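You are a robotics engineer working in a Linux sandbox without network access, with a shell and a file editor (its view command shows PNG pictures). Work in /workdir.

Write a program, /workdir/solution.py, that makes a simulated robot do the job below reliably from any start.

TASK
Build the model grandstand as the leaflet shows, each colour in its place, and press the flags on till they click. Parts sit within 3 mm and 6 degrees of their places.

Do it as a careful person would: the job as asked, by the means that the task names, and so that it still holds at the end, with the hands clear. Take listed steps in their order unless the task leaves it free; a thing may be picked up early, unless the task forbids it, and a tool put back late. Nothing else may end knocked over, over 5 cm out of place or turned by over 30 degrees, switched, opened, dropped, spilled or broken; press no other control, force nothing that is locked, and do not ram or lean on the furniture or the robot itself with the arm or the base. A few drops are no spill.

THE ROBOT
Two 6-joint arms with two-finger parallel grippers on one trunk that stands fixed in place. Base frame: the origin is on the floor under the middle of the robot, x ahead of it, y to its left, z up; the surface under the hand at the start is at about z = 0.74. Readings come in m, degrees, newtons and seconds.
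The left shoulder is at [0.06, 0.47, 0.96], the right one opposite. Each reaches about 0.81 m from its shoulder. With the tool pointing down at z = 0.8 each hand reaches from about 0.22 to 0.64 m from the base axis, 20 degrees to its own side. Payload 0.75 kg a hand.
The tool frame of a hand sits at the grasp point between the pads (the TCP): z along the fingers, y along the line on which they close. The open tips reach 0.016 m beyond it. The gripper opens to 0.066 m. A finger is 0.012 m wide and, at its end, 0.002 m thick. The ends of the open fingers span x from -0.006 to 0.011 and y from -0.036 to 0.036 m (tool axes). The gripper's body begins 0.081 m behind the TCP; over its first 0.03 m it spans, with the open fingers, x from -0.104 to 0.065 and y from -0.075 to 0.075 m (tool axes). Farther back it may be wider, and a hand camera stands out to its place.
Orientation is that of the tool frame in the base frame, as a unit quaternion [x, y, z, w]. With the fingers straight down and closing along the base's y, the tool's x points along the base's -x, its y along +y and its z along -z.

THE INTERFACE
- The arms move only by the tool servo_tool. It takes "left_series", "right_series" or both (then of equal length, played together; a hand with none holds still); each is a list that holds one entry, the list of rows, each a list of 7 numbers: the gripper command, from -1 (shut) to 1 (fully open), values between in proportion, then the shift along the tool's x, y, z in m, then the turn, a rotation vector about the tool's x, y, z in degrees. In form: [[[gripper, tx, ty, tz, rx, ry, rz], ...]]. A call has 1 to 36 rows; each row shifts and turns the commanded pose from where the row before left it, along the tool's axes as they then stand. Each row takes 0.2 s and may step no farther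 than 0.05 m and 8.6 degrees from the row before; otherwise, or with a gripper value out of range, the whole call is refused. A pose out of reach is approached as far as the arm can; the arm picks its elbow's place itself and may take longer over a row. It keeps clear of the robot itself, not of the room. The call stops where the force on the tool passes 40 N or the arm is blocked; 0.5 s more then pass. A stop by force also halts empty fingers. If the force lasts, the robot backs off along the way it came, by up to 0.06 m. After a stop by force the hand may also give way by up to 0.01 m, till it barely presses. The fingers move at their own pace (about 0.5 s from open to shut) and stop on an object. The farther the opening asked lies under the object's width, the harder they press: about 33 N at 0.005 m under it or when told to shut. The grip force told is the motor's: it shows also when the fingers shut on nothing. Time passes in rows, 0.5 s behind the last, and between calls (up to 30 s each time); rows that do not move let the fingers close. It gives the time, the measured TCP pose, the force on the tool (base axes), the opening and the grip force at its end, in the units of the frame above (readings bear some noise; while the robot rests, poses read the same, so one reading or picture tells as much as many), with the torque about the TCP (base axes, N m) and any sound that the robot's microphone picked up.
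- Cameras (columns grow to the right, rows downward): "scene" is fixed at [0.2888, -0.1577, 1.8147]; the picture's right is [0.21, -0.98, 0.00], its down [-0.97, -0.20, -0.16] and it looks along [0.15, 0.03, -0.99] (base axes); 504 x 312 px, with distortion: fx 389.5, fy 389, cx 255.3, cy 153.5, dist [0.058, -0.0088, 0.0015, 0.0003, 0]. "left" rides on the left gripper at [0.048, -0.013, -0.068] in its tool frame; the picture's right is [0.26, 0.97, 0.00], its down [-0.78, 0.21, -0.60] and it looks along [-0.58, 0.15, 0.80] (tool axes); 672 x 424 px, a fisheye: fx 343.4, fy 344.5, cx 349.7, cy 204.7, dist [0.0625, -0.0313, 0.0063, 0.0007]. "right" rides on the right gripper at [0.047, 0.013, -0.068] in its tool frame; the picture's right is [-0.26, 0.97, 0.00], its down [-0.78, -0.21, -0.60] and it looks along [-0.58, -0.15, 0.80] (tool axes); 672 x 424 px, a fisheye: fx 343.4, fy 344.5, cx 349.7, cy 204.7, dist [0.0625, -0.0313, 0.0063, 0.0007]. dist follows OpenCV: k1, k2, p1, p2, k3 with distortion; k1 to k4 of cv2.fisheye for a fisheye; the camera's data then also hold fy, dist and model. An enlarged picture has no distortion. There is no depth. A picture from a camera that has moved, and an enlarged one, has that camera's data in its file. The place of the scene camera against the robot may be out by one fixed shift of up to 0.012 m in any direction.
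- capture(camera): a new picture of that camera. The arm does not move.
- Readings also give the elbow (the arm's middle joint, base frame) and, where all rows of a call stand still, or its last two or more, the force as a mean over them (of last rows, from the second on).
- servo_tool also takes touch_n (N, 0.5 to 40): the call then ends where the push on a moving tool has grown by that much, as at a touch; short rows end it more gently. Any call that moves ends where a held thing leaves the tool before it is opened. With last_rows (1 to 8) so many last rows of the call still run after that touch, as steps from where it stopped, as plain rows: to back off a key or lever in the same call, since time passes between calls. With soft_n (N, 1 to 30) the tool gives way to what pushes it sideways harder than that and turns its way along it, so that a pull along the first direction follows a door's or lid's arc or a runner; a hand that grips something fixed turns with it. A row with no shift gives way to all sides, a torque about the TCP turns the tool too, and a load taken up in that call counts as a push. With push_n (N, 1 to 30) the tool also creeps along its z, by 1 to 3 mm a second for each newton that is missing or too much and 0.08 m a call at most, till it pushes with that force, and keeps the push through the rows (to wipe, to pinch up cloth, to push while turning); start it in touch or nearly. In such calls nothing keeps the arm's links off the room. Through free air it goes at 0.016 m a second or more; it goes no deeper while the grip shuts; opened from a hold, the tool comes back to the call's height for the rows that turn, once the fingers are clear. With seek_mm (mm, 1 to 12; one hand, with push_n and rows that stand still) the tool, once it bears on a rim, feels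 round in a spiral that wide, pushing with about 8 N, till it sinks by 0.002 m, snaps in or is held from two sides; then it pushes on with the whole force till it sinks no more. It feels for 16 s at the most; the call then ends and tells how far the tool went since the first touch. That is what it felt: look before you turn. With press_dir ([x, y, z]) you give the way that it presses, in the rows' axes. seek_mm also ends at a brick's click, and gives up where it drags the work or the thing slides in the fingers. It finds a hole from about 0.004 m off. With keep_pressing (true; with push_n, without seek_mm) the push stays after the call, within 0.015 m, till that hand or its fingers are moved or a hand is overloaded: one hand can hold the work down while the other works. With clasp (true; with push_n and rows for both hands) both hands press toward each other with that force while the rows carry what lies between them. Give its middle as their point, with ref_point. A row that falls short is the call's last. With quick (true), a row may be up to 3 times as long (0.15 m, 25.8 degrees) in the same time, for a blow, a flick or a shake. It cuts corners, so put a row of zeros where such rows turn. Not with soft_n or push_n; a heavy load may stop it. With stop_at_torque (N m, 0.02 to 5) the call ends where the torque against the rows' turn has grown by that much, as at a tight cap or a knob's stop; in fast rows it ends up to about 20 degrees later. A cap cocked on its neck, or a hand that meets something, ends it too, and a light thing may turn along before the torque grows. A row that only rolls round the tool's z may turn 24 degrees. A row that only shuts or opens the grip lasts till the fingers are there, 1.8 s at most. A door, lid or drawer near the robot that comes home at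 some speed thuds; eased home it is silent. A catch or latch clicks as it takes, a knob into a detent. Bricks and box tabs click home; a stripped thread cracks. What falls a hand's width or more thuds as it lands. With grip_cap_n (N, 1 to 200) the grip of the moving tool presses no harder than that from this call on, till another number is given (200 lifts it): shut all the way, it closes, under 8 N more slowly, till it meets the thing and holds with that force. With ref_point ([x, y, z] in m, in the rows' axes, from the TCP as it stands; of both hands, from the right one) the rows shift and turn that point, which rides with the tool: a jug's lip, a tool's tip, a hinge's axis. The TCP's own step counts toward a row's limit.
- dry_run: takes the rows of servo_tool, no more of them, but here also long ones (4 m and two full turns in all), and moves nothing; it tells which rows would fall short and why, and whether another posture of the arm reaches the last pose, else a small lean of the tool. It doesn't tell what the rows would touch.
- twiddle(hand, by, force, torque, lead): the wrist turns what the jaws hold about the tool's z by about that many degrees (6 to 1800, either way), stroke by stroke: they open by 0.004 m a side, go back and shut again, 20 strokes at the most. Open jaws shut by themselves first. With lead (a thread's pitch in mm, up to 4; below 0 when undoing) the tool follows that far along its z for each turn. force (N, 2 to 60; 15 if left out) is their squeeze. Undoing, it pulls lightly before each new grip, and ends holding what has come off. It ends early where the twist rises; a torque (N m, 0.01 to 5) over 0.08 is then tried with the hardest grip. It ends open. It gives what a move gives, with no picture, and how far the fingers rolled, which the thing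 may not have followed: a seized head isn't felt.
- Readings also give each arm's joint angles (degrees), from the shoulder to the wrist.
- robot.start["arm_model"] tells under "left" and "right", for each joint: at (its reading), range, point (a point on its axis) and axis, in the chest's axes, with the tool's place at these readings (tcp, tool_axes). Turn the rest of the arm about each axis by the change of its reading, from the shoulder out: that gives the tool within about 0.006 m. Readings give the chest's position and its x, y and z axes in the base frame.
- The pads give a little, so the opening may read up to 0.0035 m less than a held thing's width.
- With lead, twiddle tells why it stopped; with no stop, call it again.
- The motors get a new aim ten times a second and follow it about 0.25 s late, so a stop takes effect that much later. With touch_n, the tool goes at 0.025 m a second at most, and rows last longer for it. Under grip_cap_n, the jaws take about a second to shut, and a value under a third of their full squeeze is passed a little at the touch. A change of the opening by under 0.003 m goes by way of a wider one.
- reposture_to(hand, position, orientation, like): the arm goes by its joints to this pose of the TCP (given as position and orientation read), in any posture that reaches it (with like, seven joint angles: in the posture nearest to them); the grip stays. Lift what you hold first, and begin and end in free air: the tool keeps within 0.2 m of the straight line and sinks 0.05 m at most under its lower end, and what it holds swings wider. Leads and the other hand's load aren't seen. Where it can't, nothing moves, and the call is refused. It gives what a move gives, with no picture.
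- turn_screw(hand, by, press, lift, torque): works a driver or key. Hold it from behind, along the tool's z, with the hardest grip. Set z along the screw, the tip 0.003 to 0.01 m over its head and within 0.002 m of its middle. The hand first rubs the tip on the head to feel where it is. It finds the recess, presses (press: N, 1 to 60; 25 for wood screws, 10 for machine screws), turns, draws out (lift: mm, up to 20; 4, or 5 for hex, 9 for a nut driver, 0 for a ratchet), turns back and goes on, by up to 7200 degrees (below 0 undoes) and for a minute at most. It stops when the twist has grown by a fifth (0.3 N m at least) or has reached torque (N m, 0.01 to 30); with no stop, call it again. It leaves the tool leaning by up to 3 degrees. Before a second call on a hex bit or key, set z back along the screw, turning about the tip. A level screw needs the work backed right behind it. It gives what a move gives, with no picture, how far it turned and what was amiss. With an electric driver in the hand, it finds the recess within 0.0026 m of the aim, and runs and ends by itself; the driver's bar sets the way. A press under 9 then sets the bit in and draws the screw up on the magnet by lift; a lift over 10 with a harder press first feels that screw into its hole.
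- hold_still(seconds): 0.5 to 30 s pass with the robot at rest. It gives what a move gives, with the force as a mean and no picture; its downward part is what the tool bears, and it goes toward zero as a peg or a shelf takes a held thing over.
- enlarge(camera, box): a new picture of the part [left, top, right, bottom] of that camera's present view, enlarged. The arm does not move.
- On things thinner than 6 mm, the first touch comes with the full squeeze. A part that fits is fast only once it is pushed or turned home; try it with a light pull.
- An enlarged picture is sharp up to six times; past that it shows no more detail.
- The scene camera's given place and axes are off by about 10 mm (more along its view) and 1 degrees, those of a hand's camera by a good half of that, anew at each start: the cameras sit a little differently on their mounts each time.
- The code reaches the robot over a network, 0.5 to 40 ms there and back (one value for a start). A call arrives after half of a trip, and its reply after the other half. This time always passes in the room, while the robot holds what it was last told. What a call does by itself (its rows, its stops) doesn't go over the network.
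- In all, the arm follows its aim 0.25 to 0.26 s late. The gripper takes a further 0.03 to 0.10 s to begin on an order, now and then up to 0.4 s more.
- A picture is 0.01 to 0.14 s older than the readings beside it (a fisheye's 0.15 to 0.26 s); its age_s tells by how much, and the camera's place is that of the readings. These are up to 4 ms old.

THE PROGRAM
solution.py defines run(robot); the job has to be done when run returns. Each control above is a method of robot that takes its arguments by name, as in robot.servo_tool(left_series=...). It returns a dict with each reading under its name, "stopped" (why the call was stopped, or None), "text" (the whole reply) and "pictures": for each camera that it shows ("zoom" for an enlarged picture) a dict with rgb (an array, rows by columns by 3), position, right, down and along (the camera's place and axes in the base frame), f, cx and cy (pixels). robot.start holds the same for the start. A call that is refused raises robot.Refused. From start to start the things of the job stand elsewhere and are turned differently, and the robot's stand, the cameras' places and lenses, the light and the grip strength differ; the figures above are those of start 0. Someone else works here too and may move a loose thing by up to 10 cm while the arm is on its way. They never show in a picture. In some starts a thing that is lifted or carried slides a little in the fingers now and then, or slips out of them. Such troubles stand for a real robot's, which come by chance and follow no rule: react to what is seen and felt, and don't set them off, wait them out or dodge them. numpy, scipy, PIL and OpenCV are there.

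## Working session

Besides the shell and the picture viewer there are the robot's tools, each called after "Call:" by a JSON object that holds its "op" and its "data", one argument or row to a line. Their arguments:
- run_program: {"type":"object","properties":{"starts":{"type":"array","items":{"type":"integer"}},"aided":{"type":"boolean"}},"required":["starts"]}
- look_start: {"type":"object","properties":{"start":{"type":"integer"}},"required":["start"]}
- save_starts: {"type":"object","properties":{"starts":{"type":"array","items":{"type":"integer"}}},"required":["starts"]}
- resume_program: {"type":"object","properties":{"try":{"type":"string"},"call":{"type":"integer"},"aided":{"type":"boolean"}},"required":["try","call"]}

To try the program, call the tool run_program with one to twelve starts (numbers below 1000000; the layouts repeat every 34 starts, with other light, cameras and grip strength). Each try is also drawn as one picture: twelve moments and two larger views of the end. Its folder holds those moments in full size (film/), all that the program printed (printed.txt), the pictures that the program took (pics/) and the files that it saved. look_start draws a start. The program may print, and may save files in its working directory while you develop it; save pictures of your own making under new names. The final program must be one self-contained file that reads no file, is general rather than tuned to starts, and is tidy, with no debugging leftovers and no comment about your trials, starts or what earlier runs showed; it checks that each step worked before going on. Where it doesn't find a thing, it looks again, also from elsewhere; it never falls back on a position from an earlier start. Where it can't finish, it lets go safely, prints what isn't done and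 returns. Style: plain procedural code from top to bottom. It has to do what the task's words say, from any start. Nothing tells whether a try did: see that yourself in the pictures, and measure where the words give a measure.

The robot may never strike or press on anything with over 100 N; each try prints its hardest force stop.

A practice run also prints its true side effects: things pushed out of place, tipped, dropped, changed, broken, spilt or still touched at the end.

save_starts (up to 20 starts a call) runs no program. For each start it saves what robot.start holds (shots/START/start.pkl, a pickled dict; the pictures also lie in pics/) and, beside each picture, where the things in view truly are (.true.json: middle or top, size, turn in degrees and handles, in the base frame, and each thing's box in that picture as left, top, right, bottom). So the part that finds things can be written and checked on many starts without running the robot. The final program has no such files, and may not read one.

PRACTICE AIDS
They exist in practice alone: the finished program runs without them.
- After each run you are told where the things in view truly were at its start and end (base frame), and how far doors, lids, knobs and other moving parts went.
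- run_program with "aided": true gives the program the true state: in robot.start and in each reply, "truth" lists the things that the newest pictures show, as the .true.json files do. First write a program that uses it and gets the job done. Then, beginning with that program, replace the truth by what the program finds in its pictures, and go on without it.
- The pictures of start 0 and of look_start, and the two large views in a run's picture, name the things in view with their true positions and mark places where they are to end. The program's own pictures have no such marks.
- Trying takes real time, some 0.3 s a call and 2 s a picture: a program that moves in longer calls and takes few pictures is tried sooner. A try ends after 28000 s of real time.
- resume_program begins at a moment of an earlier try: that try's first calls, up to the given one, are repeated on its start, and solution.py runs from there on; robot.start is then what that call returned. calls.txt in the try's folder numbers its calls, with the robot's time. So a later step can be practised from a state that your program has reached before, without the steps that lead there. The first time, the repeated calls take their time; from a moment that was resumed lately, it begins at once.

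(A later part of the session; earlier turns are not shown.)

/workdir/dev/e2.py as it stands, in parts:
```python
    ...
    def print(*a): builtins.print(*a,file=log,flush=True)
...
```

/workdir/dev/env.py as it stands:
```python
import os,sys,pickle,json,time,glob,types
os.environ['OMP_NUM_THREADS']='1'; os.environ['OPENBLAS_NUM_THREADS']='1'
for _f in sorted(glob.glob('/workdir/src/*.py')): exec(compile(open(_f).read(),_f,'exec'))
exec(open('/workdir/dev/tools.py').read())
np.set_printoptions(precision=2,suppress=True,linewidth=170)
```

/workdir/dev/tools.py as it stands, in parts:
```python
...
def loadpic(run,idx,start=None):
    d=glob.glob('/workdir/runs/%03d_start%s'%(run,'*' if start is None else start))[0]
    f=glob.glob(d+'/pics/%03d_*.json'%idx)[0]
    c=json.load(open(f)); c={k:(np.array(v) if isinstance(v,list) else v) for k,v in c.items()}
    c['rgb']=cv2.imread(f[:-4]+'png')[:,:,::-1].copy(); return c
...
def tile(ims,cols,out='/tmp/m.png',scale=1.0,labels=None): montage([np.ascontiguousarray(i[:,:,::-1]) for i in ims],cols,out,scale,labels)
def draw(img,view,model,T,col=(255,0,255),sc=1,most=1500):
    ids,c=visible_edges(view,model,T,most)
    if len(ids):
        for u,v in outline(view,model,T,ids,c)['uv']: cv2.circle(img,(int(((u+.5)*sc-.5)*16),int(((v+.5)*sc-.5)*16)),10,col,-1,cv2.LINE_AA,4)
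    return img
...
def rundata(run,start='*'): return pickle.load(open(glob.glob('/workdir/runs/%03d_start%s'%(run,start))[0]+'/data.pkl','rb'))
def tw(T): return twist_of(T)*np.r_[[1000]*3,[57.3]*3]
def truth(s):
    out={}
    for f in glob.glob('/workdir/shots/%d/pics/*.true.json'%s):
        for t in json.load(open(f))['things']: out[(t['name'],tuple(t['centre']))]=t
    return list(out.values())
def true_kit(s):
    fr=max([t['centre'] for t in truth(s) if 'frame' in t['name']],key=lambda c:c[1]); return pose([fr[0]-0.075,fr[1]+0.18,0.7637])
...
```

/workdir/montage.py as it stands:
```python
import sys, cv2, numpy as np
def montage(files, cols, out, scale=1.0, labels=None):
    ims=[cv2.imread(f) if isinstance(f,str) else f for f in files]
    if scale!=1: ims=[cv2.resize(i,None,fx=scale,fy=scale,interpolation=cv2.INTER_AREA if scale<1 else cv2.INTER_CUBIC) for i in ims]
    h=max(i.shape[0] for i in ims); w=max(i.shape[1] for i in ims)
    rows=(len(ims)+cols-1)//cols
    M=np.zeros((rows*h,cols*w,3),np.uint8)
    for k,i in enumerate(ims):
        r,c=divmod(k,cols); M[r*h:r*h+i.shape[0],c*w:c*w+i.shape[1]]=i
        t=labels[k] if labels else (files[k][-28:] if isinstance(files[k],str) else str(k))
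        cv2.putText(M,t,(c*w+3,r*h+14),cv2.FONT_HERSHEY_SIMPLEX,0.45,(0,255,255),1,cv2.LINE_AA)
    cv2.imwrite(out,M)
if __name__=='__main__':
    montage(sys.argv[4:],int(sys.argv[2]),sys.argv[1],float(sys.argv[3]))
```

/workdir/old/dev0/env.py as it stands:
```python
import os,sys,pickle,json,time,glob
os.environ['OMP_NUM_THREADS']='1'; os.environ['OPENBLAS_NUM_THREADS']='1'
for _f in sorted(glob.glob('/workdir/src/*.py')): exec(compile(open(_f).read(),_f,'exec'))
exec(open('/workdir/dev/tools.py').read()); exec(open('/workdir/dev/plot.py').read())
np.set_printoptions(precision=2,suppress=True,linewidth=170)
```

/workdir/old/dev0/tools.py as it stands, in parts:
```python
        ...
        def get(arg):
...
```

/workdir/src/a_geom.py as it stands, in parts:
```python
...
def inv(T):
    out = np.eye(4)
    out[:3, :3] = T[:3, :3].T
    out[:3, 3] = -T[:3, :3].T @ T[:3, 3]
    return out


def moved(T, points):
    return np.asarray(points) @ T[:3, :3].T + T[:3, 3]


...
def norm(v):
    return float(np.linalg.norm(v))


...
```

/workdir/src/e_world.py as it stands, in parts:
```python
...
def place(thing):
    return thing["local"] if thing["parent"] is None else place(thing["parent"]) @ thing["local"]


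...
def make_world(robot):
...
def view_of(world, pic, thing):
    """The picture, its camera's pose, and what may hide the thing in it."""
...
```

Call:
{"op": "run_program", "data": {
  "starts": [0,1,4,5,7,10,14,15]
}}

```text
start 0: the program ran to its end; ended at 126 s after 71 calls; force stops 0; side effects: none; picture: runs/015_start0/film.png
truly, at the start (base frame, m): stepped frame middle [0.595, -0.255, 0.78], turned -90.0 degrees; stepped frame middle [0.595, -0.307, 0.78], turned -90.0 degrees; stepped frame middle [0.595, -0.359, 0.78], turned -90.0 degrees; seat row middle [0.416, 0.205, 0.755], turned -90.0 degrees; spectator figure middle [0.394, -0.055, 0.76], turned 94.0 degrees; seat row middle [0.362, 0.205, 0.755], turned -90.0 degrees; spectator figure middle [0.479, -0.543, 0.754], turned 61.0 degrees; seat row middle [0.47, 0.205, 0.755], turned -90.0 degrees; spectator figure middle [0.464, -0.247, 0.76], turned -173.0 degrees; wall panel middle [0.5, -0.365, 0.796], turned -90.0 degrees; advert board middle [0.438, -0.43, 0.762], turned -90.0 degrees; advert board middle [0.438, -0.295, 0.762], turned -90.0 degrees; roof post middle [0.565, -0.42, 0.806], turned -90.0 degrees; roof post middle [0.565, -0.472, 0.806], turned -90.0 degrees; roof post middle [0.62, -0.42, 0.806], turned -90.0 degrees; roof post middle [0.62, -0.472, 0.806], turned -90.0 degrees
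truly, at the end (base frame, m): stepped frame middle [0.595, -0.255, 0.78], turned -90.0 degrees; stepped frame middle [0.595, -0.307, 0.78], turned -90.0 degrees; stepped frame middle [0.595, -0.359, 0.78], turned -90.0 degrees; seat row middle [0.416, 0.205, 0.755], turned -90.0 degrees; spectator figure middle [0.394, -0.055, 0.76], turned 94.0 degrees; seat row middle [0.362, 0.205, 0.755], turned -90.0 degrees; spectator figure middle [0.479, -0.543, 0.754], turned 61.0 degrees; seat row middle [0.47, 0.205, 0.755], turned -90.0 degrees; spectator figure middle [0.464, -0.247, 0.76], turned -173.0 degrees; wall panel middle [0.5, -0.365, 0.796], turned -90.0 degrees; advert board middle [0.438, -0.43, 0.762], turned -90.0 degrees; advert board middle [0.438, -0.295, 0.762], turned -90.0 degrees; roof post middle [0.565, -0.42, 0.806], turned -90.0 degrees; roof post middle [0.565, -0.472, 0.806], turned -90.0 degrees; roof post middle [0.62, -0.42, 0.806], turned -90.0 degrees; roof post middle [0.62, -0.472, 0.806], turned -90.0 degrees
missing [] 71

start 1: the program ran to its end; ended at 125 s after 74 calls; force stops 0; side effects: none; picture: runs/015_start1/film.png
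truly, at the start (base frame, m): stepped frame middle [0.495, -0.255, 0.78], turned -90.0 degrees; stepped frame middle [0.495, -0.307, 0.78], turned -90.0 degrees; stepped frame middle [0.495, -0.359, 0.78], turned -90.0 degrees; seat row middle [0.316, 0.205, 0.755], turned -90.0 degrees; spectator figure middle [0.451, -0.591, 0.754], turned 69.0 degrees; seat row middle [0.262, 0.205, 0.755], turned -90.0 degrees; spectator figure middle [0.282, -0.032, 0.76], turned 131.0 degrees; seat row middle [0.37, 0.205, 0.755], turned -90.0 degrees; spectator figure middle [0.288, 0.001, 0.76], turned 94.0 degrees; wall panel middle [0.4, -0.365, 0.796], turned -90.0 degrees; advert board middle [0.338, -0.43, 0.762], turned -90.0 degrees; advert board middle [0.338, -0.295, 0.762], turned -90.0 degrees; roof post middle [0.465, -0.42, 0.806], turned -90.0 degrees; roof post middle [0.465, -0.472, 0.806], turned -90.0 degrees; roof post middle [0.52, -0.42, 0.806], turned -90.0 degrees; roof post middle [0.52, -0.472, 0.806], turned -90.0 degrees
truly, at the end (base frame, m): stepped frame middle [0.495, -0.255, 0.78], turned -90.0 degrees; stepped frame middle [0.495, -0.307, 0.78], turned -90.0 degrees; stepped frame middle [0.495, -0.359, 0.78], turned -90.0 degrees; seat row middle [0.316, 0.205, 0.755], turned -90.0 degrees; spectator figure middle [0.451, -0.591, 0.754], turned 69.0 degrees; seat row middle [0.262, 0.205, 0.755], turned -90.0 degrees; spectator figure middle [0.282, -0.032, 0.76], turned 131.0 degrees; seat row middle [0.37, 0.205, 0.755], turned -90.0 degrees; spectator figure middle [0.288, 0.001, 0.76], turned 94.0 degrees; wall panel middle [0.4, -0.365, 0.796], turned -90.0 degrees; advert board middle [0.338, -0.43, 0.762], turned -90.0 degrees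; advert board middle [0.338, -0.295, 0.762], turned -90.0 degrees; roof post middle [0.465, -0.42, 0.806], turned -90.0 degrees; roof post middle [0.465, -0.472, 0.806], turned -90.0 degrees; roof post middle [0.52, -0.42, 0.806], turned -90.0 degrees; roof post middle [0.52, -0.472, 0.806], turned -90.0 degrees
missing ['orange figure'] 74

start 4: the program ran to its end; ended at 125 s after 67 calls; force stops 0; side effects: none; picture: runs/015_start4/film.png
truly, at the start (base frame, m): stepped frame middle [0.545, -0.305, 0.78], turned -90.0 degrees; stepped frame middle [0.545, -0.357, 0.78], turned -90.0 degrees; stepped frame middle [0.545, -0.409, 0.78], turned -90.0 degrees; seat row middle [0.365, 0.215, 0.755], turned -83.0 degrees; spectator figure middle [0.254, -0.472, 0.749], turned 98.0 degrees; seat row middle [0.273, 0.094, 0.755], turned 84.0 degrees; seat row middle [0.424, 0.121, 0.755], turned 88.0 degrees; spectator figure middle [0.302, -0.079, 0.76], turned 43.0 degrees; wall panel middle [0.45, -0.415, 0.796], turned -90.0 degrees; advert board middle [0.388, -0.48, 0.762], turned -90.0 degrees; advert board middle [0.388, -0.345, 0.762], turned -90.0 degrees; roof post middle [0.515, -0.47, 0.806], turned -90.0 degrees; roof post middle [0.515, -0.522, 0.806], turned -90.0 degrees; roof post middle [0.57, -0.47, 0.806], turned -90.0 degrees; roof post middle [0.57, -0.522, 0.806], turned -90.0 degrees; grandstand roof middle [0.528, 0.155, 0.759], turned -90.0 degrees
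truly, at the end (base frame, m): stepped frame middle [0.545, -0.305, 0.78], turned -90.0 degrees; stepped frame middle [0.545, -0.357, 0.78], turned -90.0 degrees; stepped frame middle [0.545, -0.409, 0.78], turned -90.0 degrees; seat row middle [0.365, 0.215, 0.755], turned -83.0 degrees; spectator figure middle [0.254, -0.472, 0.749], turned 98.0 degrees; seat row middle [0.273, 0.094, 0.755], turned 84.0 degrees; spectator figure middle [0.474, -0.625, 0.754], turned 170.0 degrees; seat row middle [0.424, 0.121, 0.755], turned 88.0 degrees; spectator figure middle [0.302, -0.079, 0.76], turned 43.0 degrees; wall panel middle [0.45, -0.415, 0.796], turned -90.0 degrees; advert board middle [0.388, -0.48, 0.762], turned -90.0 degrees; advert board middle [0.388, -0.345, 0.762], turned -90.0 degrees; roof post middle [0.515, -0.47, 0.806], turned -90.0 degrees; roof post middle [0.515, -0.522, 0.806], turned -90.0 degrees; roof post middle [0.57, -0.47, 0.806], turned -90.0 degrees; roof post middle [0.57, -0.522, 0.806], turned -90.0 degrees
missing ['yellow figure'] 67

start 5: the program ran to its end; ended at 111 s after 62 calls; force stops 0; side effects: none; picture: runs/015_start5/film.png
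truly, at the start (base frame, m): stepped frame middle [0.545, -0.255, 0.78], turned -90.0 degrees; stepped frame middle [0.545, -0.307, 0.78], turned -90.0 degrees; stepped frame middle [0.545, -0.359, 0.78], turned -90.0 degrees; seat row middle [0.367, 0.11, 0.755], turned 93.0 degrees; spectator figure middle [0.414, -0.313, 0.76], turned 53.0 degrees; seat row middle [0.312, 0.205, 0.755], turned -90.0 degrees; spectator figure middle [0.285, -0.009, 0.76], turned 140.0 degrees; seat row middle [0.42, 0.205, 0.755], turned -90.0 degrees; spectator figure middle [0.284, -0.092, 0.76], turned 26.0 degrees; wall panel middle [0.45, -0.365, 0.796], turned -90.0 degrees; advert board middle [0.388, -0.43, 0.762], turned -90.0 degrees; advert board middle [0.388, -0.295, 0.762], turned -90.0 degrees; roof post middle [0.515, -0.42, 0.806], turned -90.0 degrees; roof post middle [0.515, -0.472, 0.806], turned -90.0 degrees; roof post middle [0.57, -0.42, 0.806], turned -90.0 degrees; roof post middle [0.57, -0.472, 0.806], turned -90.0 degrees
truly, at the end (base frame, m): stepped frame middle [0.545, -0.255, 0.78], turned -90.0 degrees; stepped frame middle [0.545, -0.307, 0.78], turned -90.0 degrees; stepped frame middle [0.545, -0.359, 0.78], turned -90.0 degrees; seat row middle [0.367, 0.11, 0.755], turned 93.0 degrees; spectator figure middle [0.414, -0.313, 0.76], turned 53.0 degrees; seat row middle [0.312, 0.205, 0.755], turned -90.0 degrees; spectator figure middle [0.285, -0.009, 0.76], turned 140.0 degrees; seat row middle [0.42, 0.205, 0.755], turned -90.0 degrees; spectator figure middle [0.284, -0.092, 0.76], turned 26.0 degrees; wall panel middle [0.45, -0.365, 0.796], turned -90.0 degrees; advert board middle [0.388, -0.43, 0.762], turned -90.0 degrees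; advert board middle [0.388, -0.295, 0.762], turned -90.0 degrees; roof post middle [0.515, -0.42, 0.806], turned -90.0 degrees; roof post middle [0.515, -0.472, 0.806], turned -90.0 degrees; roof post middle [0.57, -0.42, 0.806], turned -90.0 degrees; roof post middle [0.57, -0.472, 0.806], turned -90.0 degrees
missing [] 62

start 7: the program ran to its end; ended at 122 s after 73 calls; force stops 0; side effects: none; picture: runs/015_start7/film.png
truly, at the start (base frame, m): stepped frame middle [0.545, -0.205, 0.78], turned -90.0 degrees; stepped frame middle [0.545, -0.257, 0.78], turned -90.0 degrees; stepped frame middle [0.545, -0.309, 0.78], turned -90.0 degrees; seat row middle [0.366, 0.255, 0.755], turned -90.0 degrees; spectator figure middle [0.543, -0.359, 0.76], turned -3.0 degrees; seat row middle [0.301, 0.296, 0.755], turned -85.0 degrees; spectator figure middle [0.281, -0.056, 0.76], turned 43.0 degrees; seat row middle [0.42, 0.255, 0.755], turned -90.0 degrees; spectator figure middle [0.265, -0.257, 0.757], turned -82.0 degrees; wall panel middle [0.45, -0.315, 0.796], turned -90.0 degrees; advert board middle [0.388, -0.38, 0.762], turned -90.0 degrees; advert board middle [0.388, -0.245, 0.762], turned -90.0 degrees; roof post middle [0.515, -0.37, 0.806], turned -90.0 degrees; roof post middle [0.515, -0.422, 0.806], turned -90.0 degrees; roof post middle [0.57, -0.37, 0.806], turned -90.0 degrees; roof post middle [0.57, -0.422, 0.806], turned -90.0 degrees
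truly, at the end (base frame, m): stepped frame middle [0.545, -0.205, 0.78], turned -90.0 degrees; stepped frame middle [0.545, -0.257, 0.78], turned -90.0 degrees; stepped frame middle [0.545, -0.309, 0.78], turned -90.0 degrees; seat row middle [0.366, 0.255, 0.755], turned -90.0 degrees; spectator figure middle [0.543, -0.359, 0.76], turned -3.0 degrees; seat row middle [0.301, 0.296, 0.755], turned -85.0 degrees; spectator figure middle [0.281, -0.056, 0.76], turned 43.0 degrees; seat row middle [0.42, 0.255, 0.755], turned -90.0 degrees; spectator figure middle [0.265, -0.257, 0.757], turned -82.0 degrees; wall panel middle [0.45, -0.315, 0.796], turned -90.0 degrees; advert board middle [0.388, -0.38, 0.762], turned -90.0 degrees; advert board middle [0.388, -0.245, 0.762], turned -90.0 degrees; roof post middle [0.515, -0.37, 0.806], turned -90.0 degrees; roof post middle [0.515, -0.422, 0.806], turned -90.0 degrees; roof post middle [0.57, -0.37, 0.806], turned -90.0 degrees; roof post middle [0.57, -0.422, 0.806], turned -90.0 degrees
missing [] 73

start 10: the program ran to its end; ended at 154 s after 94 calls; force stops 0; side effects: none; picture: runs/015_start10/film.png
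truly, at the start (base frame, m): stepped frame middle [0.545, -0.205, 0.78], turned -90.0 degrees; stepped frame middle [0.545, -0.257, 0.78], turned -90.0 degrees; stepped frame middle [0.545, -0.309, 0.78], turned -90.0 degrees; seat row middle [0.366, 0.255, 0.755], turned -90.0 degrees; spectator figure middle [0.31, -0.48, 0.749], turned 162.0 degrees; seat row middle [0.303, 0.172, 0.755], turned 79.0 degrees; spectator figure middle [0.483, -0.514, 0.754], turned 64.0 degrees; seat row middle [0.42, 0.255, 0.755], turned -90.0 degrees; spectator figure middle [0.295, -0.067, 0.76], turned -180.0 degrees; wall panel middle [0.45, -0.315, 0.796], turned -90.0 degrees; advert board middle [0.388, -0.38, 0.762], turned -90.0 degrees; advert board middle [0.388, -0.245, 0.762], turned -90.0 degrees; roof post middle [0.515, -0.37, 0.806], turned -90.0 degrees; roof post middle [0.515, -0.422, 0.806], turned -90.0 degrees; roof post middle [0.57, -0.37, 0.806], turned -90.0 degrees; roof post middle [0.57, -0.422, 0.806], turned -90.0 degrees
truly, at the end (base frame, m): stepped frame middle [0.545, -0.205, 0.78], turned -90.0 degrees; stepped frame middle [0.545, -0.257, 0.78], turned -90.0 degrees; stepped frame middle [0.545, -0.309, 0.78], turned -90.0 degrees; seat row middle [0.366, 0.255, 0.755], turned -90.0 degrees; spectator figure middle [0.31, -0.48, 0.749], turned 162.0 degrees; seat row middle [0.303, 0.172, 0.755], turned 79.0 degrees; spectator figure middle [0.483, -0.514, 0.754], turned 64.0 degrees; seat row middle [0.42, 0.255, 0.755], turned -90.0 degrees; spectator figure middle [0.295, -0.067, 0.76], turned -180.0 degrees; wall panel middle [0.45, -0.315, 0.796], turned -90.0 degrees; advert board middle [0.388, -0.38, 0.762], turned -90.0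 degrees; advert board middle [0.388, -0.245, 0.762], turned -90.0 degrees; roof post middle [0.515, -0.37, 0.806], turned -90.0 degrees; roof post middle [0.515, -0.422, 0.806], turned -90.0 degrees; roof post middle [0.57, -0.37, 0.806], turned -90.0 degrees; roof post middle [0.57, -0.422, 0.806], turned -90.0 degrees
missing ['yellow figure', 'orange figure', 'right flag'] 94

start 14: the program ran to its end; ended at 71 s after 45 calls; force stops 0; side effects: none; picture: runs/015_start14/film.png
truly, at the start (base frame, m): stepped frame middle [0.595, -0.205, 0.78], turned -90.0 degrees; stepped frame middle [0.595, -0.257, 0.78], turned -90.0 degrees; stepped frame middle [0.595, -0.309, 0.78], turned -90.0 degrees; seat row middle [0.417, 0.222, 0.755], turned -87.0 degrees; spectator figure middle [0.307, -0.239, 0.754], turned -69.0 degrees; seat row middle [0.362, 0.255, 0.755], turned -90.0 degrees; spectator figure middle [0.342, -0.519, 0.754], turned 115.0 degrees; seat row middle [0.47, 0.255, 0.755], turned -90.0 degrees; spectator figure middle [0.665, -0.406, 0.757], turned 124.0 degrees; wall panel middle [0.5, -0.315, 0.796], turned -90.0 degrees; advert board middle [0.438, -0.38, 0.762], turned -90.0 degrees; advert board middle [0.438, -0.245, 0.762], turned -90.0 degrees; roof post middle [0.565, -0.37, 0.806], turned -90.0 degrees; roof post middle [0.565, -0.422, 0.806], turned -90.0 degrees; roof post middle [0.62, -0.37, 0.806], turned -90.0 degrees; roof post middle [0.62, -0.422, 0.806], turned -90.0 degrees
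truly, at the end (base frame, m): stepped frame middle [0.595, -0.205, 0.78], turned -90.0 degrees; stepped frame middle [0.595, -0.257, 0.78], turned -90.0 degrees; stepped frame middle [0.595, -0.309, 0.78], turned -90.0 degrees; seat row middle [0.417, 0.222, 0.755], turned -87.0 degrees; spectator figure middle [0.307, -0.239, 0.754], turned -69.0 degrees; seat row middle [0.362, 0.255, 0.755], turned -90.0 degrees; spectator figure middle [0.342, -0.519, 0.754], turned 115.0 degrees; seat row middle [0.47, 0.255, 0.755], turned -90.0 degrees; spectator figure middle [0.665, -0.406, 0.757], turned 124.0 degrees; wall panel middle [0.5, -0.315, 0.796], turned -90.0 degrees; advert board middle [0.438, -0.38, 0.762], turned -90.0 degrees; advert board middle [0.438, -0.245, 0.762], turned -90.0 degrees; roof post middle [0.565, -0.37, 0.806], turned -90.0 degrees; roof post middle [0.565, -0.422, 0.806], turned -90.0 degrees; roof post middle [0.62, -0.37, 0.806], turned -90.0 degrees; roof post middle [0.62, -0.422, 0.806], turned -90.0 degrees
missing [] 45

start 15: the program ran to its end; ended at 123 s after 68 calls; force stops 0; side effects: none; picture: runs/015_start15/film.png
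truly, at the start (base frame, m): stepped frame middle [0.545, -0.205, 0.78], turned -90.0 degrees; stepped frame middle [0.545, -0.257, 0.78], turned -90.0 degrees; stepped frame middle [0.545, -0.309, 0.78], turned -90.0 degrees; seat row middle [0.366, 0.255, 0.755], turned -90.0 degrees; spectator figure middle [0.287, -0.512, 0.754], turned -164.0 degrees; seat row middle [0.293, 0.085, 0.755], turned -90.0 degrees; spectator figure middle [0.256, -0.087, 0.754], turned 51.0 degrees; seat row middle [0.438, 0.237, 0.755], turned 89.0 degrees; wall panel middle [0.45, -0.315, 0.796], turned -90.0 degrees; advert board middle [0.388, -0.38, 0.762], turned -90.0 degrees; advert board middle [0.388, -0.245, 0.762], turned -90.0 degrees; roof post middle [0.515, -0.37, 0.806], turned -90.0 degrees; roof post middle [0.515, -0.422, 0.806], turned -90.0 degrees; roof post middle [0.57, -0.37, 0.806], turned -90.0 degrees; roof post middle [0.57, -0.422, 0.806], turned -90.0 degrees; grandstand roof middle [0.603, 0.283, 0.759], turned -172.0 degrees
truly, at the end (base frame, m): stepped frame middle [0.545, -0.205, 0.78], turned -90.0 degrees; stepped frame middle [0.545, -0.257, 0.78], turned -90.0 degrees; stepped frame middle [0.545, -0.309, 0.78], turned -90.0 degrees; seat row middle [0.366, 0.255, 0.755], turned -90.0 degrees; spectator figure middle [0.287, -0.512, 0.754], turned -164.0 degrees; seat row middle [0.293, 0.085, 0.755], turned -90.0 degrees; spectator figure middle [0.256, -0.087, 0.754], turned 51.0 degrees; seat row middle [0.438, 0.237, 0.755], turned 89.0 degrees; spectator figure middle [0.482, -0.347, 0.76], turned 79.0 degrees; wall panel middle [0.45, -0.315, 0.796], turned -90.0 degrees; advert board middle [0.388, -0.38, 0.762], turned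 -90.0 degrees; advert board middle [0.388, -0.245, 0.762], turned -90.0 degrees; roof post middle [0.515, -0.37, 0.806], turned -90.0 degrees; roof post middle [0.515, -0.422, 0.806], turned -90.0 degrees; roof post middle [0.57, -0.37, 0.806], turned -90.0 degrees; roof post middle [0.57, -0.422, 0.806], turned -90.0 degrees
missing ['orange figure'] 68
```

```bash
cd /workdir && cat >> dev/tools.py <<'E'
def _restore(world, st):
    for t, s in zip(world['things'], st[0]):
        t.update(s)
        for k in ('parent', 'held'):
            if k in s: t[k] = None if s[k] is None else world['things'][s[k]]
    if st[1] is not None: world['cov'] = st[1].astype(float)
class Run:
    def __init__(s,run,start):
        s.run,s.start=run,start; s.obs,s.moves,s.final,st=rundata(run,start)
        s.w=make_world(types.SimpleNamespace(start=st)); s.taken={o['index']:o for o in s.obs if o.get('thing') is None and 'pin' not in o}
        _restore(s.w,s.final)
    def part(s,name): return next(t for t in s.w['things'] if t.get('name')==name)
    def pic(s,i,restore=True):
        o=s.taken[i]
        if restore: _restore(s.w,o['state'])
        return dict(loadpic(s.run,i,s.start),camera=s.w['arms'][o['arm']]['camera'],turn=o['turn'],index=i)
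    def at(s,o): _restore(s.w,o['state'])
E
cat > /tmp/a.py <<'E'
exec(open('/workdir/dev/env.py').read())
for s in (0,1,4,5,7,10,14,15):
    R=Run(15,s); w=R.w
    print(s,'kit err',tw(inv(true_kit(s))@place(w['kit'])))
    T=[(t['name'][:6],np.round((np.array(t['centre'])-true_kit(s)[:3,3])*1000),t['yaw'],t.get('tilt')) for t in truth(s)]
    for p in w['parts'][3:9]+w['parts'][16:]:
        if p['known']:
            m=moved(p['local'],p['shape']['middle'])*1000; n=min(T,key=lambda t:norm(t[1]-m)); Rm=p['local'][:3,:3]
            print('   %-14s'%p['name'],np.round(m),'yaw %4.0f tilt %3.0f'%(np.degrees(np.arctan2(Rm[1,0],Rm[0,0])),np.degrees(np.arccos(Rm[2,2]))),*(('err',np.round(m-n[1]),(n[2]+270)%360-180,n[3]) if norm(n[1]-m)<30 else ()))
E
python /tmp/a.py; grep -h -E "kit \[|cpu|fingers|REPLY" runs/015_start*/log.txt | cut -c1-330
```

```text
0 kit err [-1.96 -0.67 -0.02 -0.02 -0.01 -0.16]
   red row        [-104.  281.   -9.] yaw    0 tilt   0 err [0. 1. 0.] 0.0 0
   white row      [-158.  281.   -9.] yaw    0 tilt   1 err [0. 1. 0.] 0.0 0
   blue row       [-49. 280.  -9.] yaw    0 tilt   5 err [1. 0. 0.] 0.0 0
   yellow figure  [-125.   21.   -3.] yaw -177 tilt   1 err [1. 1. 1.] -176.0 0
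   green figure   [ -42. -467.   -9.] yaw  152 tilt   2 err [-1.  1.  1.] 151.0 0
   orange figure  [ -56. -172.   -3.] yaw  -83 tilt   0 err [-0. -0.  1.] -83.0 0
   roof           [ 58. 280.  -6.] yaw    0 tilt   0
   left flag      [-129. -186.    9.] yaw -110 tilt   0
   right flag     [-188. -173.   10.] yaw   45 tilt   0
1 kit err [ 1.44  4.59 -0.09 -0.01  0.02  0.5 ]
   red row        [ 258. -189.   -8.] yaw  177 tilt 115
   white row      [-158.  282.   -9.] yaw    0 tilt   1 err [ 0.  2. -0.] 0.0 0
   blue row       [-49. 282.  -9.] yaw    0 tilt   0 err [ 1.  2. -0.] 0.0 0
   yellow figure  [  32. -517.  -11.] yaw  158 tilt   1 err [ 1. -1. -1.] 159.0 0
   green figure   [-137.   43.   -4.] yaw -138 tilt   1 err [1. 0. 0.] -139.0 0
   roof           [ 58. 280.  -6.] yaw   -0 tilt   0
   left flag      [-143. -488.    3.] yaw   84 tilt   0
   right flag     [ 187. -399.  -18.] yaw  169 tilt  96
4 kit err [-6.68 -4.7   0.16  0.05 -0.   -0.27]
   red row        [-104.  342.   -9.] yaw    7 tilt   0 err [ 1.  2. -0.] 7.0 0
   white row      [-197.  220.   -9.] yaw  174 tilt  17 err [0. 1. 0.] 174.0 16
   blue row       [-46. 247.  -8.] yaw  178 tilt   1 err [0. 1. 1.] 178.0 0
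   green figure   [   5. -501.  -11.] yaw -100 tilt   0
   orange figure  [-166.   44.   -2.] yaw  133 tilt   3 err [ 2. -2.  2.] 133.0 0
   roof           [ 58. 281.  -5.] yaw    0 tilt   0 err [-0.  1. -0.] 0.0 0
   left flag      [-150.    3.   10.] yaw  154 tilt   0
   right flag     [-134. -270.   10.] yaw  118 tilt   0
5 kit err [-2.37 -2.83  0.04  0.   -0.01 -0.18]
   red row        [ 19. 168. -13.] yaw   90 tilt 154
   white row      [-158.  280.   -8.] yaw    0 tilt   1 err [0. 0. 1.] 0.0 0
   blue row       [-50. 280.  -8.] yaw    0 tilt   1 err [-0.  0.  1.] 0.0 0
   yellow figure  [ -57. -235.   -2.] yaw  142 tilt   0 err [-1.  3.  2.] 143.0 0
   green figure   [-185.   68.   -6.] yaw -131 tilt   0 err [ 0.  2. -2.] -130.0 0
   orange figure  [-188.  -17.   -6.] yaw  115 tilt   0 err [-2. -0. -2.] 116.0 0
   roof           [  1. 220.  -3.] yaw   93 tilt   4
   left flag      [ -55. -471.  -19.] yaw  -98 tilt  96
   right flag     [ -14. -518.    2.] yaw  120 tilt   0
7 kit err [-1.57 -1.28  0.17 -0.01  0.01 -0.06]
   red row        [-104.  280.   -9.] yaw    0 tilt   1 err [0. 0. 0.] 0.0 0
   white row      [-169.  322.   -9.] yaw    5 tilt   1 err [0. 1. 0.] 5.0 0
   blue row       [-50. 280.  -9.] yaw    0 tilt   1 err [ 0.  0. -0.] 0.0 0
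   yellow figure  [  74. -331.   -1.] yaw   86 tilt   1 err [1. 3. 3.] 87.0 0
   green figure   [-189.  -31.   -5.] yaw  133 tilt   0 err [ 0.  0. -1.] 133.0 0
   orange figure  [-207. -232.   -9.] yaw    7 tilt  13 err [-2.  0. -2.] 8.0 23
   roof           [ 58. 280.  -6.] yaw    0 tilt   0
   left flag      [-188. -414.    9.] yaw -177 tilt   0
   right flag     [-129. -449.    2.] yaw  -35 tilt   0
10 kit err [ 2.11  6.06  0.11 -0.02  0.    0.63]
   red row        [-104.  281.   -8.] yaw    0 tilt   1 err [-0.  1.  1.] 0.0 0
   white row      [-167.  197.   -8.] yaw  169 tilt   0 err [0. 0. 1.] 169.0 0
   blue row       [-50. 280.  -8.] yaw    0 tilt   5 err [0. 0. 1.] 0.0 0
   green figure   [  13. -490.  -11.] yaw  154 tilt   1 err [ 0. -1. -1.] 154.0 0
   roof           [ 57. 333.  -5.] yaw  176 tilt   0
   left flag      [-117. -373.   10.] yaw  167 tilt   0
14 kit err [ 5.5   7.92  0.2  -0.01 -0.01  0.66]
   red row        [ 14. 164. -10.] yaw   91 tilt 154
   white row      [-157.  281.   -9.] yaw   -0 tilt   1 err [1. 1. 0.] 0.0 0
   blue row       [-50. 280.  -9.] yaw    0 tilt   5 err [0. 0. 0.] 0.0 0
   yellow figure  [-213. -213.   -9.] yaw   21 tilt   0 err [0. 1. 1.] 21.0 0
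   green figure   [-178. -495.  -12.] yaw -154 tilt   0 err [ 0. -1. -2.] -155.0 0
   orange figure  [ 147. -382.   -9.] yaw -143 tilt  23 err [ 2. -1. -2.] -146.0 21
   roof           [ 58. 280.  -5.] yaw   -0 tilt   0
   left flag      [-174. -377.   10.] yaw   79 tilt   0
   right flag     [-119. -117.   10.] yaw  -40 tilt   0
15 kit err [-0.1   1.75  0.23  0.01  0.02  0.19]
   red row        [-104.  280.   -8.] yaw   -0 tilt   1 err [-0.  0.  1.] 0.0 0
   white row      [-177.  110.   -8.] yaw   -0 tilt   1 err [0. 0. 1.] 0.0 0
   blue row       [-32. 262.  -8.] yaw  179 tilt  12 err [-0.  0.  1.] 179.0 0
   yellow figure  [-183. -487.  -10.] yaw  -74 tilt   1 err [-0. -0.  0.] -74.0 0
   green figure   [-213.  -61.  -11.] yaw  140 tilt   0 err [ 1.  1. -1.] 141.0 0
   roof           [133. 308.  -6.] yaw   98 tilt   0 err [ 0.  0. -1.] -82.0 0
   left flag      [-117. -189.   10.] yaw  -49 tilt   0
   right flag     [-211. -318.    4.] yaw -136 tilt   0
   4   10.9 fingers right True [ 2.32 -0.64 -4.23  0.36 -0.07  0.38]
   6   13.2 fingers right True [ 2.4  -0.46 -4.27  0.42 -0.18  0.41]
  18   35.4 fingers left True [-0.53  4.75 -0.86  0.47  0.14  0.18]
  28   54.7 kit [517.76 -75.24 763.66  -0.    -0.    -0.14] [array([-2.24,  1.34, -0.8 ,  0.5 , -0.1 ,  0.24, -0.63, -1.13, -0.07, -0.04,  0.05,  0.01, -0.01]), array([ 2.01, -0.66,  1.03, -0.6 , -0.19,  0.03,  1.49,  1.4 ,  0.56,  0.11,  0.13, -0.1 ,  0.11])] [array([-0.15,  0.07, -0.04, -0.05,  0.15, -0.16]), array([-0.06,  0.
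  71  125.3 cpu 29
   4   10.2 fingers right True [ -0.06  -1.22 -10.46   0.08  -0.14  -0.34]
   6   12.3 fingers right True [  0.05  -1.2  -10.41   0.06  -0.23  -0.35]
  18   34.6 fingers left True [-1.38  1.13 10.09 -0.24 -0.14  0.68]
  28   53.6 kit [421.52 -70.35 763.76  -0.     0.     0.4 ] [array([ 0.43, -0.88, -0.3 ,  0.35,  0.19,  0.39, -3.01,  0.79,  0.01, -0.11,  0.  , -0.03,  0.01]), array([ 0.05,  0.85, -0.09,  0.39,  0.12,  0.01,  0.43, -1.41, -4.43, -0.01, -0.05, -0.06,  0.13])] [array([-0.07, -0.26,  0.21,  0.07, -0.06, -0.22]), array([-0.07,  0.
  74  125.0 cpu 22
   4   10.9 fingers right True [ 1.72  1.93  6.2   0.17 -0.1  -0.35]
   6   12.9 fingers right True [ 1.88  1.73  6.27  0.14 -0.13 -0.41]
  18   35.6 fingers left True [-1.94  4.09 -5.02  0.51  0.52 -0.12]
  28   54.9 kit [472.92 -18.44 763.85  -0.     0.     0.51] [array([ 0.47, -1.37, -1.01,  0.43,  0.21,  0.05, -3.72,  1.26,  0.67, -0.06, -0.03,  0.01,  0.03]), array([-0.4 ,  1.23,  0.06,  0.59,  0.18, -0.2 ,  0.14, -2.  , -2.4 , -0.01, -0.13, -0.03,  0.01])] [array([-0.06, -0.19,  0.07,  0.06, -0.11, -0.17]), array([-0.19,  0.
  94  151.6 cpu 43
   4   10.6 fingers right True [ 0.32  2.42  2.6   0.21 -0.07 -0.58]
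   6   12.9 fingers right True [ 0.51  2.45  2.99  0.39 -0.16 -0.51]
  18   35.2 fingers left True [-2.85 -3.81 -7.87  0.12  0.04  0.06]
  28   54.0 kit [526.45 -16.54 763.72  -0.    -0.01   0.74] [array([-0.31,  2.09, -1.25, -0.48,  0.04, -0.25, -0.71,  0.36,  0.26,  0.04, -0.02,  0.03, -0.03]), array([ 0.49, -1.82,  1.12, -0.36, -0.03, -0.72,  3.68, -2.52, -2.13,  0.25, -0.04,  0.16, -0.15])] [array([-0.27, -0.1 ,  0.1 ,  0.24, -0.25, -0.44]), array([-0.11,  0.
  45   70.1 cpu 12
   4   10.6 fingers right True [-1.21  2.48 -6.35 -0.2  -0.25  0.4 ]
   6   12.5 fingers right True [-1.46  2.88 -6.3  -0.09 -0.03  0.5 ]
  18   35.2 fingers left True [ 4.88 -1.9  -5.69  0.18  0.02 -0.1 ]
  28   54.4 kit [470.93 -23.47 763.93   0.     0.01   0.3 ] [array([-0.37, -2.85, -0.91,  0.99,  0.27, -0.33, -3.94,  0.79,  0.21,  0.02, -0.06, -0.02,  0.04]), array([ 0.29,  2.87, -0.52,  0.79,  0.22, -0.1 , -2.28,  0.04,  2.24, -0.  , -0.14, -0.03,  0.01])] [array([-0.32,  0.03, -0.13,  0.08, -0.05, -0.47]), array([-0.19,  0.
  68  122.7 cpu 18
   4   10.6 fingers right True [ 0.11 -1.95 -2.   -0.22 -0.12 -0.13]
   6   13.1 fingers right True [ 0.37 -1.93 -2.1  -0.25 -0.31 -0.06]
  18   35.0 fingers left True [ 3.28  2.47  2.65 -0.43  0.13  0.35]
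  28   54.6 kit [ 464.4  -130.8   763.71    0.01    0.     -0.11] [array([ 1.97, -1.01,  0.46, -0.4 , -0.06, -0.23,  2.18,  1.22,  0.4 ,  0.04, -0.02, -0.09,  0.11]), array([-1.81,  1.03, -0.5 ,  0.99,  0.01,  0.45, -4.47,  1.3 , -0.77, -0.03, -0.15,  0.12, -0.02])] [array([ 0.  , -0.45,  0.2 , -0.  ,  0.  ,  0.04]), array([-0.0
  67  124.5 cpu 19
   4   11.2 fingers right True [ 0.72  3.25  6.29  0.56 -0.12 -0.63]
   6   13.4 fingers right True [ 0.71  3.28  6.69  0.63 -0.25 -0.67]
  18   35.7 fingers left True [ 1.68  2.8   8.29  0.28 -0.12  0.09]
  28   54.9 kit [467.23 -77.94 763.73   0.    -0.    -0.22] [array([-0.05,  2.47, -0.57, -0.53, -0.26, -0.01,  3.03, -0.24, -3.1 ,  0.03,  0.01, -0.17, -0.08]), array([ 0.03, -2.45,  0.38, -0.56, -0.1 ,  0.44,  1.43,  0.3 , -1.67, -0.09,  0.04,  0.05, -0.03])] [array([-0.07, -0.41,  0.55, -0.15, -0.21,  0.05]), array([-0.2 ,  0.
  62  111.0 cpu 19
   4   10.4 fingers right True [ 7.91  0.39  0.25 -0.19 -0.03 -0.15]
   6   12.4 fingers right True [ 8.12  0.83  0.46 -0.13 -0.02 -0.15]
  18   35.0 fingers left True [-3.46 -0.11  3.25  0.15  0.17 -0.22]
  28   54.0 kit [467.41 -25.9  764.02  -0.     0.    -0.07] [array([ 0.49,  2.89, -1.8 , -1.17, -0.25,  0.25,  3.89,  0.74, -0.03, -0.13, -0.01, -0.17,  0.08]), array([-0.44, -2.96, -0.18, -0.84, -0.31,  0.15,  2.95,  0.5 , -0.55,  0.03,  0.05, -0.07,  0.01])] [array([-0.07, -0.29,  0.15, -0.06, -0.2 ,  0.13]), array([-0.05,  0.
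  73  121.6 cpu 23
```

```bash
cd /workdir && cat > /tmp/a.py <<'E'
exec(open('/workdir/dev/env.py').read())
ims=[];lab=[]
for s in (1,4,5,10,15):
    R=Run(15,s); w=R.w
    for o in R.obs:
        if 'pin' in o and ('flag' in o['pin'] or 'fig' in o['pin']):
            pic=R.pic(o['index']); R.at(o); p=R.part(o['pin']); im=pic['rgb'].copy()
            if o['ok']: draw(im,view_of(w,pic,p),p['shape'],place(p))
            ims.append(cv2.resize(im[::-1,::-1],(220,220),interpolation=cv2.INTER_AREA)); lab.append('%d:%d %s %s'%(s,o['index'],o['pin'][:8],'OK' if o['ok'] else '-'))
print(len(ims)); tile(ims[:63],9,labels=lab)
E
python /tmp/a.py
```

```text
Traceback (most recent call last):
  File "/tmp/a.py", line 7, in <module>
    pic=R.pic(o['index']); R.at(o); p=R.part(o['pin']); im=pic['rgb'].copy()
  File "<string>", line 44, in pic
  File "<string>", line 5, in loadpic
IndexError: list index out of range
```

View /tmp/m.png

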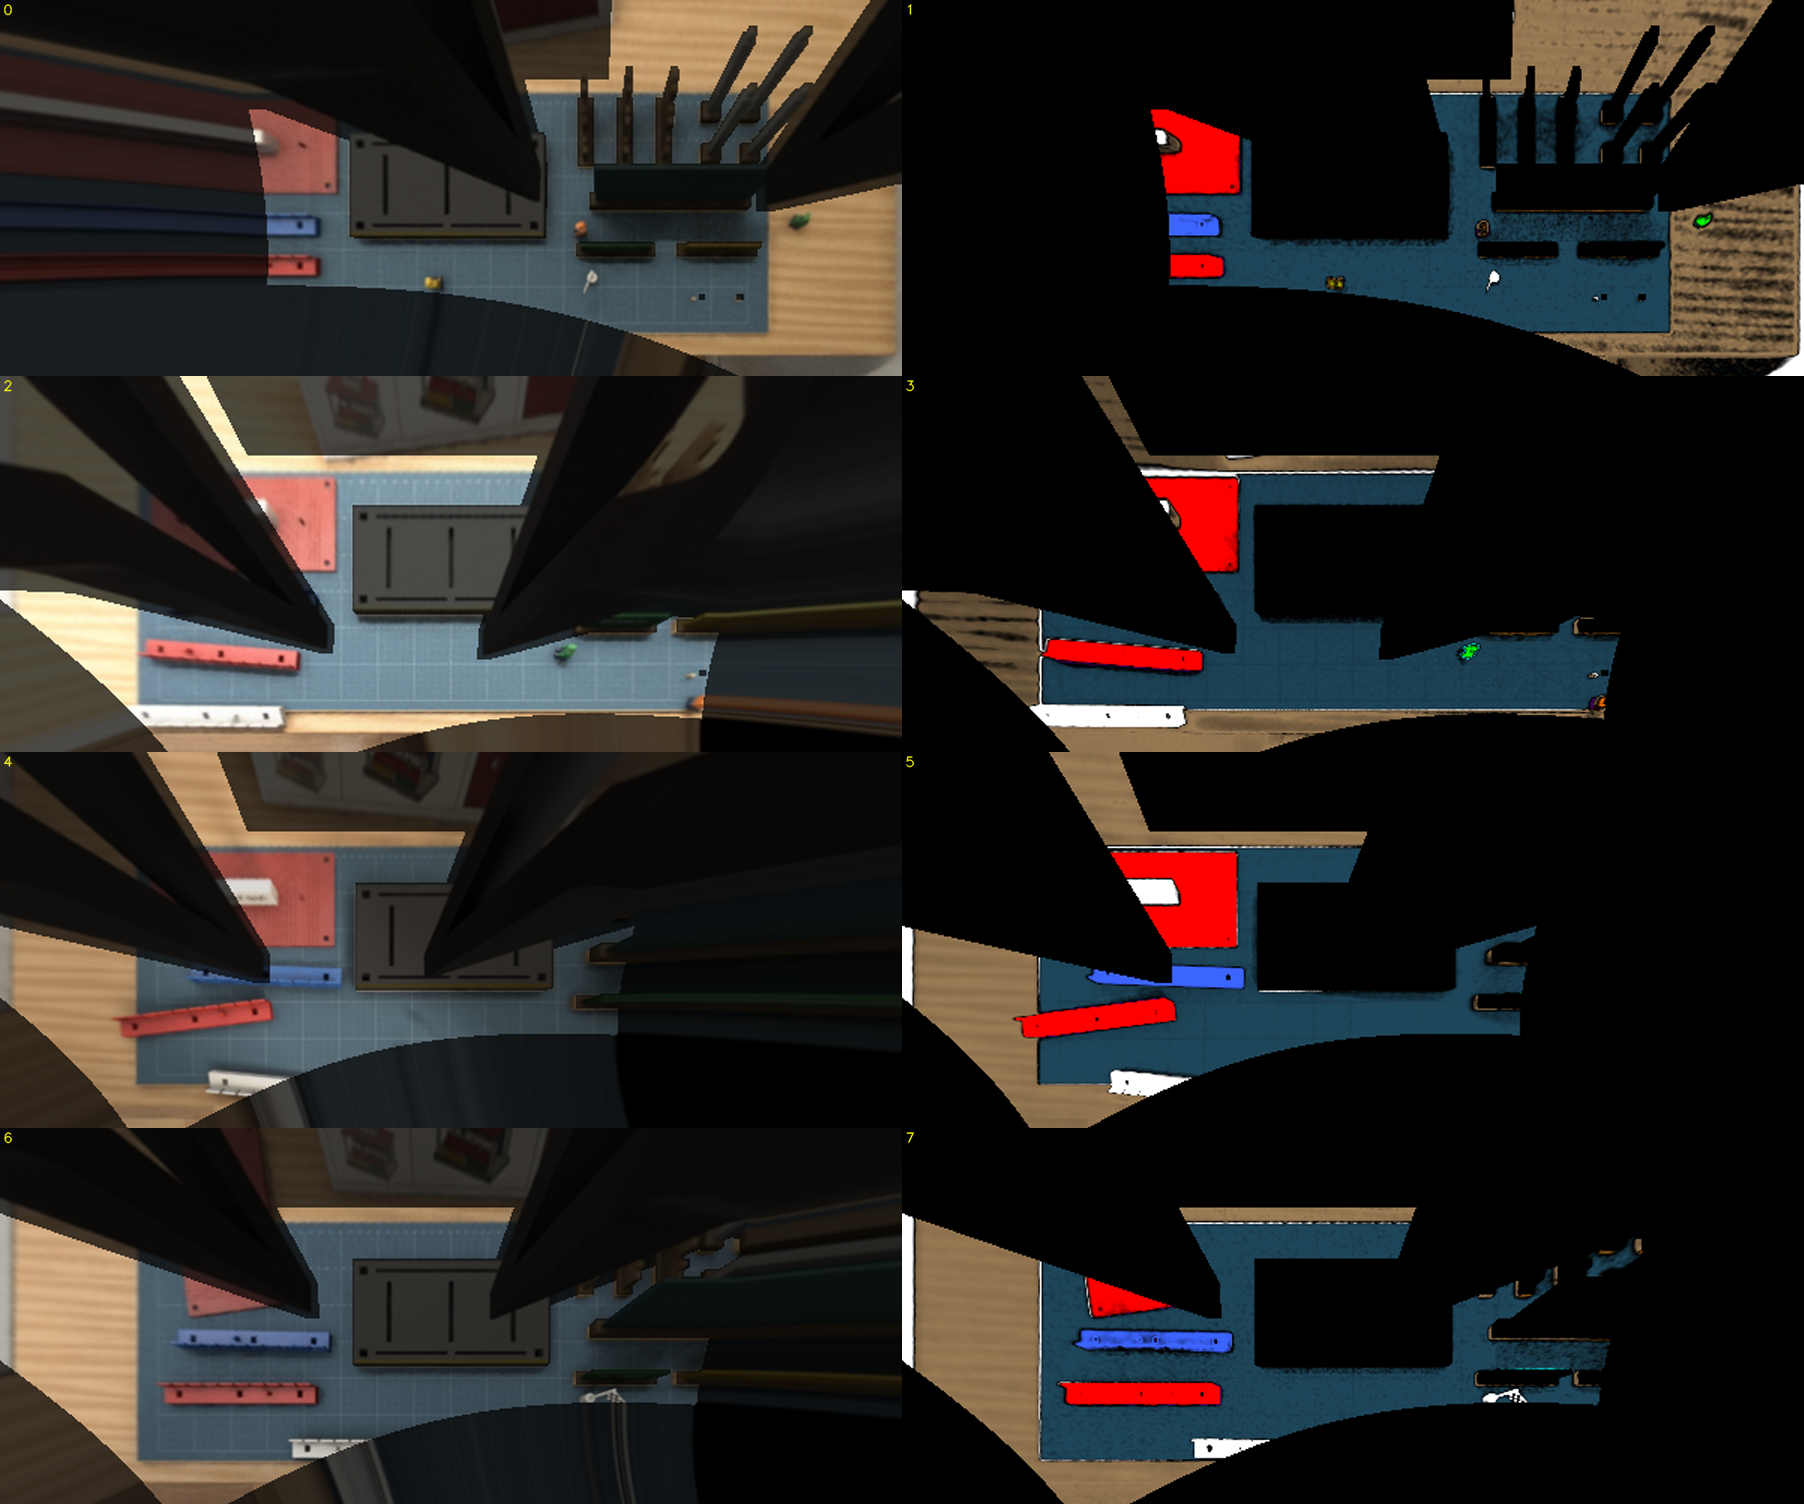

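```bash
cd /workdir && ls runs/015_start1/pics | grep png | tr '\n' ' '; echo; head -12 runs/015_start1/calls.txt; grep -c . runs/015_start1/calls.txt; grep pin runs/015_start1/log.txt | head -30; du -sh runs/015_start1
```

```text
000_left.png 000_right.png 000_scene.png 005_right.png 008_right.png 009_right.png 011_right.png 014_right.png 017_right.png 019_right.png 023_left.png 024_left.png 027_left.png 029_left.png 032_left.png 034_left.png 038_right.png 039_zoom.png 040_zoom.png 041_zoom.png 042_zoom.png 044_zoom.png 045_zoom.png 048_left.png 049_zoom.png 050_zoom.png 051_zoom.png 054_right.png 055_zoom.png 056_zoom.png 057_zoom.png 058_zoom.png 059_zoom.png 061_right.png 062_zoom.png 064_zoom.png 066_left.png 069_right.png 071_left.png 074_right.png 076_right.png 079_left.png 082_right.png 084_left.png 087_right.png 089_right.png 092_left.png 
1 4.9 s servo_tool
2 6.4 s servo_tool
3 10.2 s servo_tool
4 10.2 s capture
5 12.3 s servo_tool
6 12.3 s capture
7 12.4 s capture
8 14.9 s servo_tool
9 14.9 s capture
10 17.9 s servo_tool
11 17.9 s capture
12 23.0 s servo_tool
74
  31   56.6 pin 31 roof False [ 243. -159.  -11.] 
  32   56.6 pin 32 red row True [ 257. -186.  -14.] [ 249.4  -188.23   -3.63    5.71  114.52   -6.39]
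  33   56.6 pin 33 white row True [-158.  285.   -8.] [-157.75  281.9   -18.89    0.11    1.07    0.02]
  34   56.6 pin 34 blue row True [-48. 283.  -8.] [-49.27 281.87 -18.85   0.1    0.17   0.05]
  35   56.6 pin 35 yellow figure True [  40. -524.  -16.] [  29.25 -515.31  -24.76    0.73   -1.01  157.95]
  36   56.6 pin 36 green figure True [-139.   45.   -4.] [-139.66   41.14  -17.94   -0.65   -0.56 -138.15]
  39   66.3 pin 39 roof True [ 58. 279.  -5.] [ 57.95 280.46 -18.54  -0.16   0.07  -0.03]
  40   66.3 pin 40 left flag False [-221.  278.    3.] 
  41   66.3 pin 41 right flag False [-221.  278.    3.] 
  44   71.6 pin 44 left flag False [ 187. -399.  -20.] 
  45   71.6 pin 45 left flag False [ 174. -396.  -10.] 
  46   71.6 pin 46 left flag True [-142. -489.    3.] [-152.3  -487.47  -24.07   -0.17    0.06   84.38]
  47   71.6 pin 47 right flag False [ 187. -399.  -20.] 
  48   71.6 pin 48 right flag False [ 174. -396.  -10.] 
  51   76.5 pin 51 right flag False [ 165. -261.  -20.] 
  52   76.5 pin 52 right flag True [ 186. -399.  -20.] [ 159.48 -406.53  -14.6   -24.82   94.55   31.57]
37M	runs/015_start1
```

```bash
cd /workdir && python - <<'E'
s=open('dev/tools.py').read()
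s=s.replace("        _restore(s.w,s.final)\n","""        _restore(s.w,s.final)
        files=sorted(int(os.path.basename(f).split('_')[0]) for f in glob.glob('/workdir/runs/%03d_start%s/pics/*.png'%(run,start)))
        files=[f for f in files if f>0]; s.file=dict(zip(sorted(s.taken)[::-1],files[::-1]))
""").replace("loadpic(s.run,i,s.start)","loadpic(s.run,s.file[i],s.start)")
open('dev/tools.py','w').write(s)
E
python /tmp/a.py
```

```text
61
```

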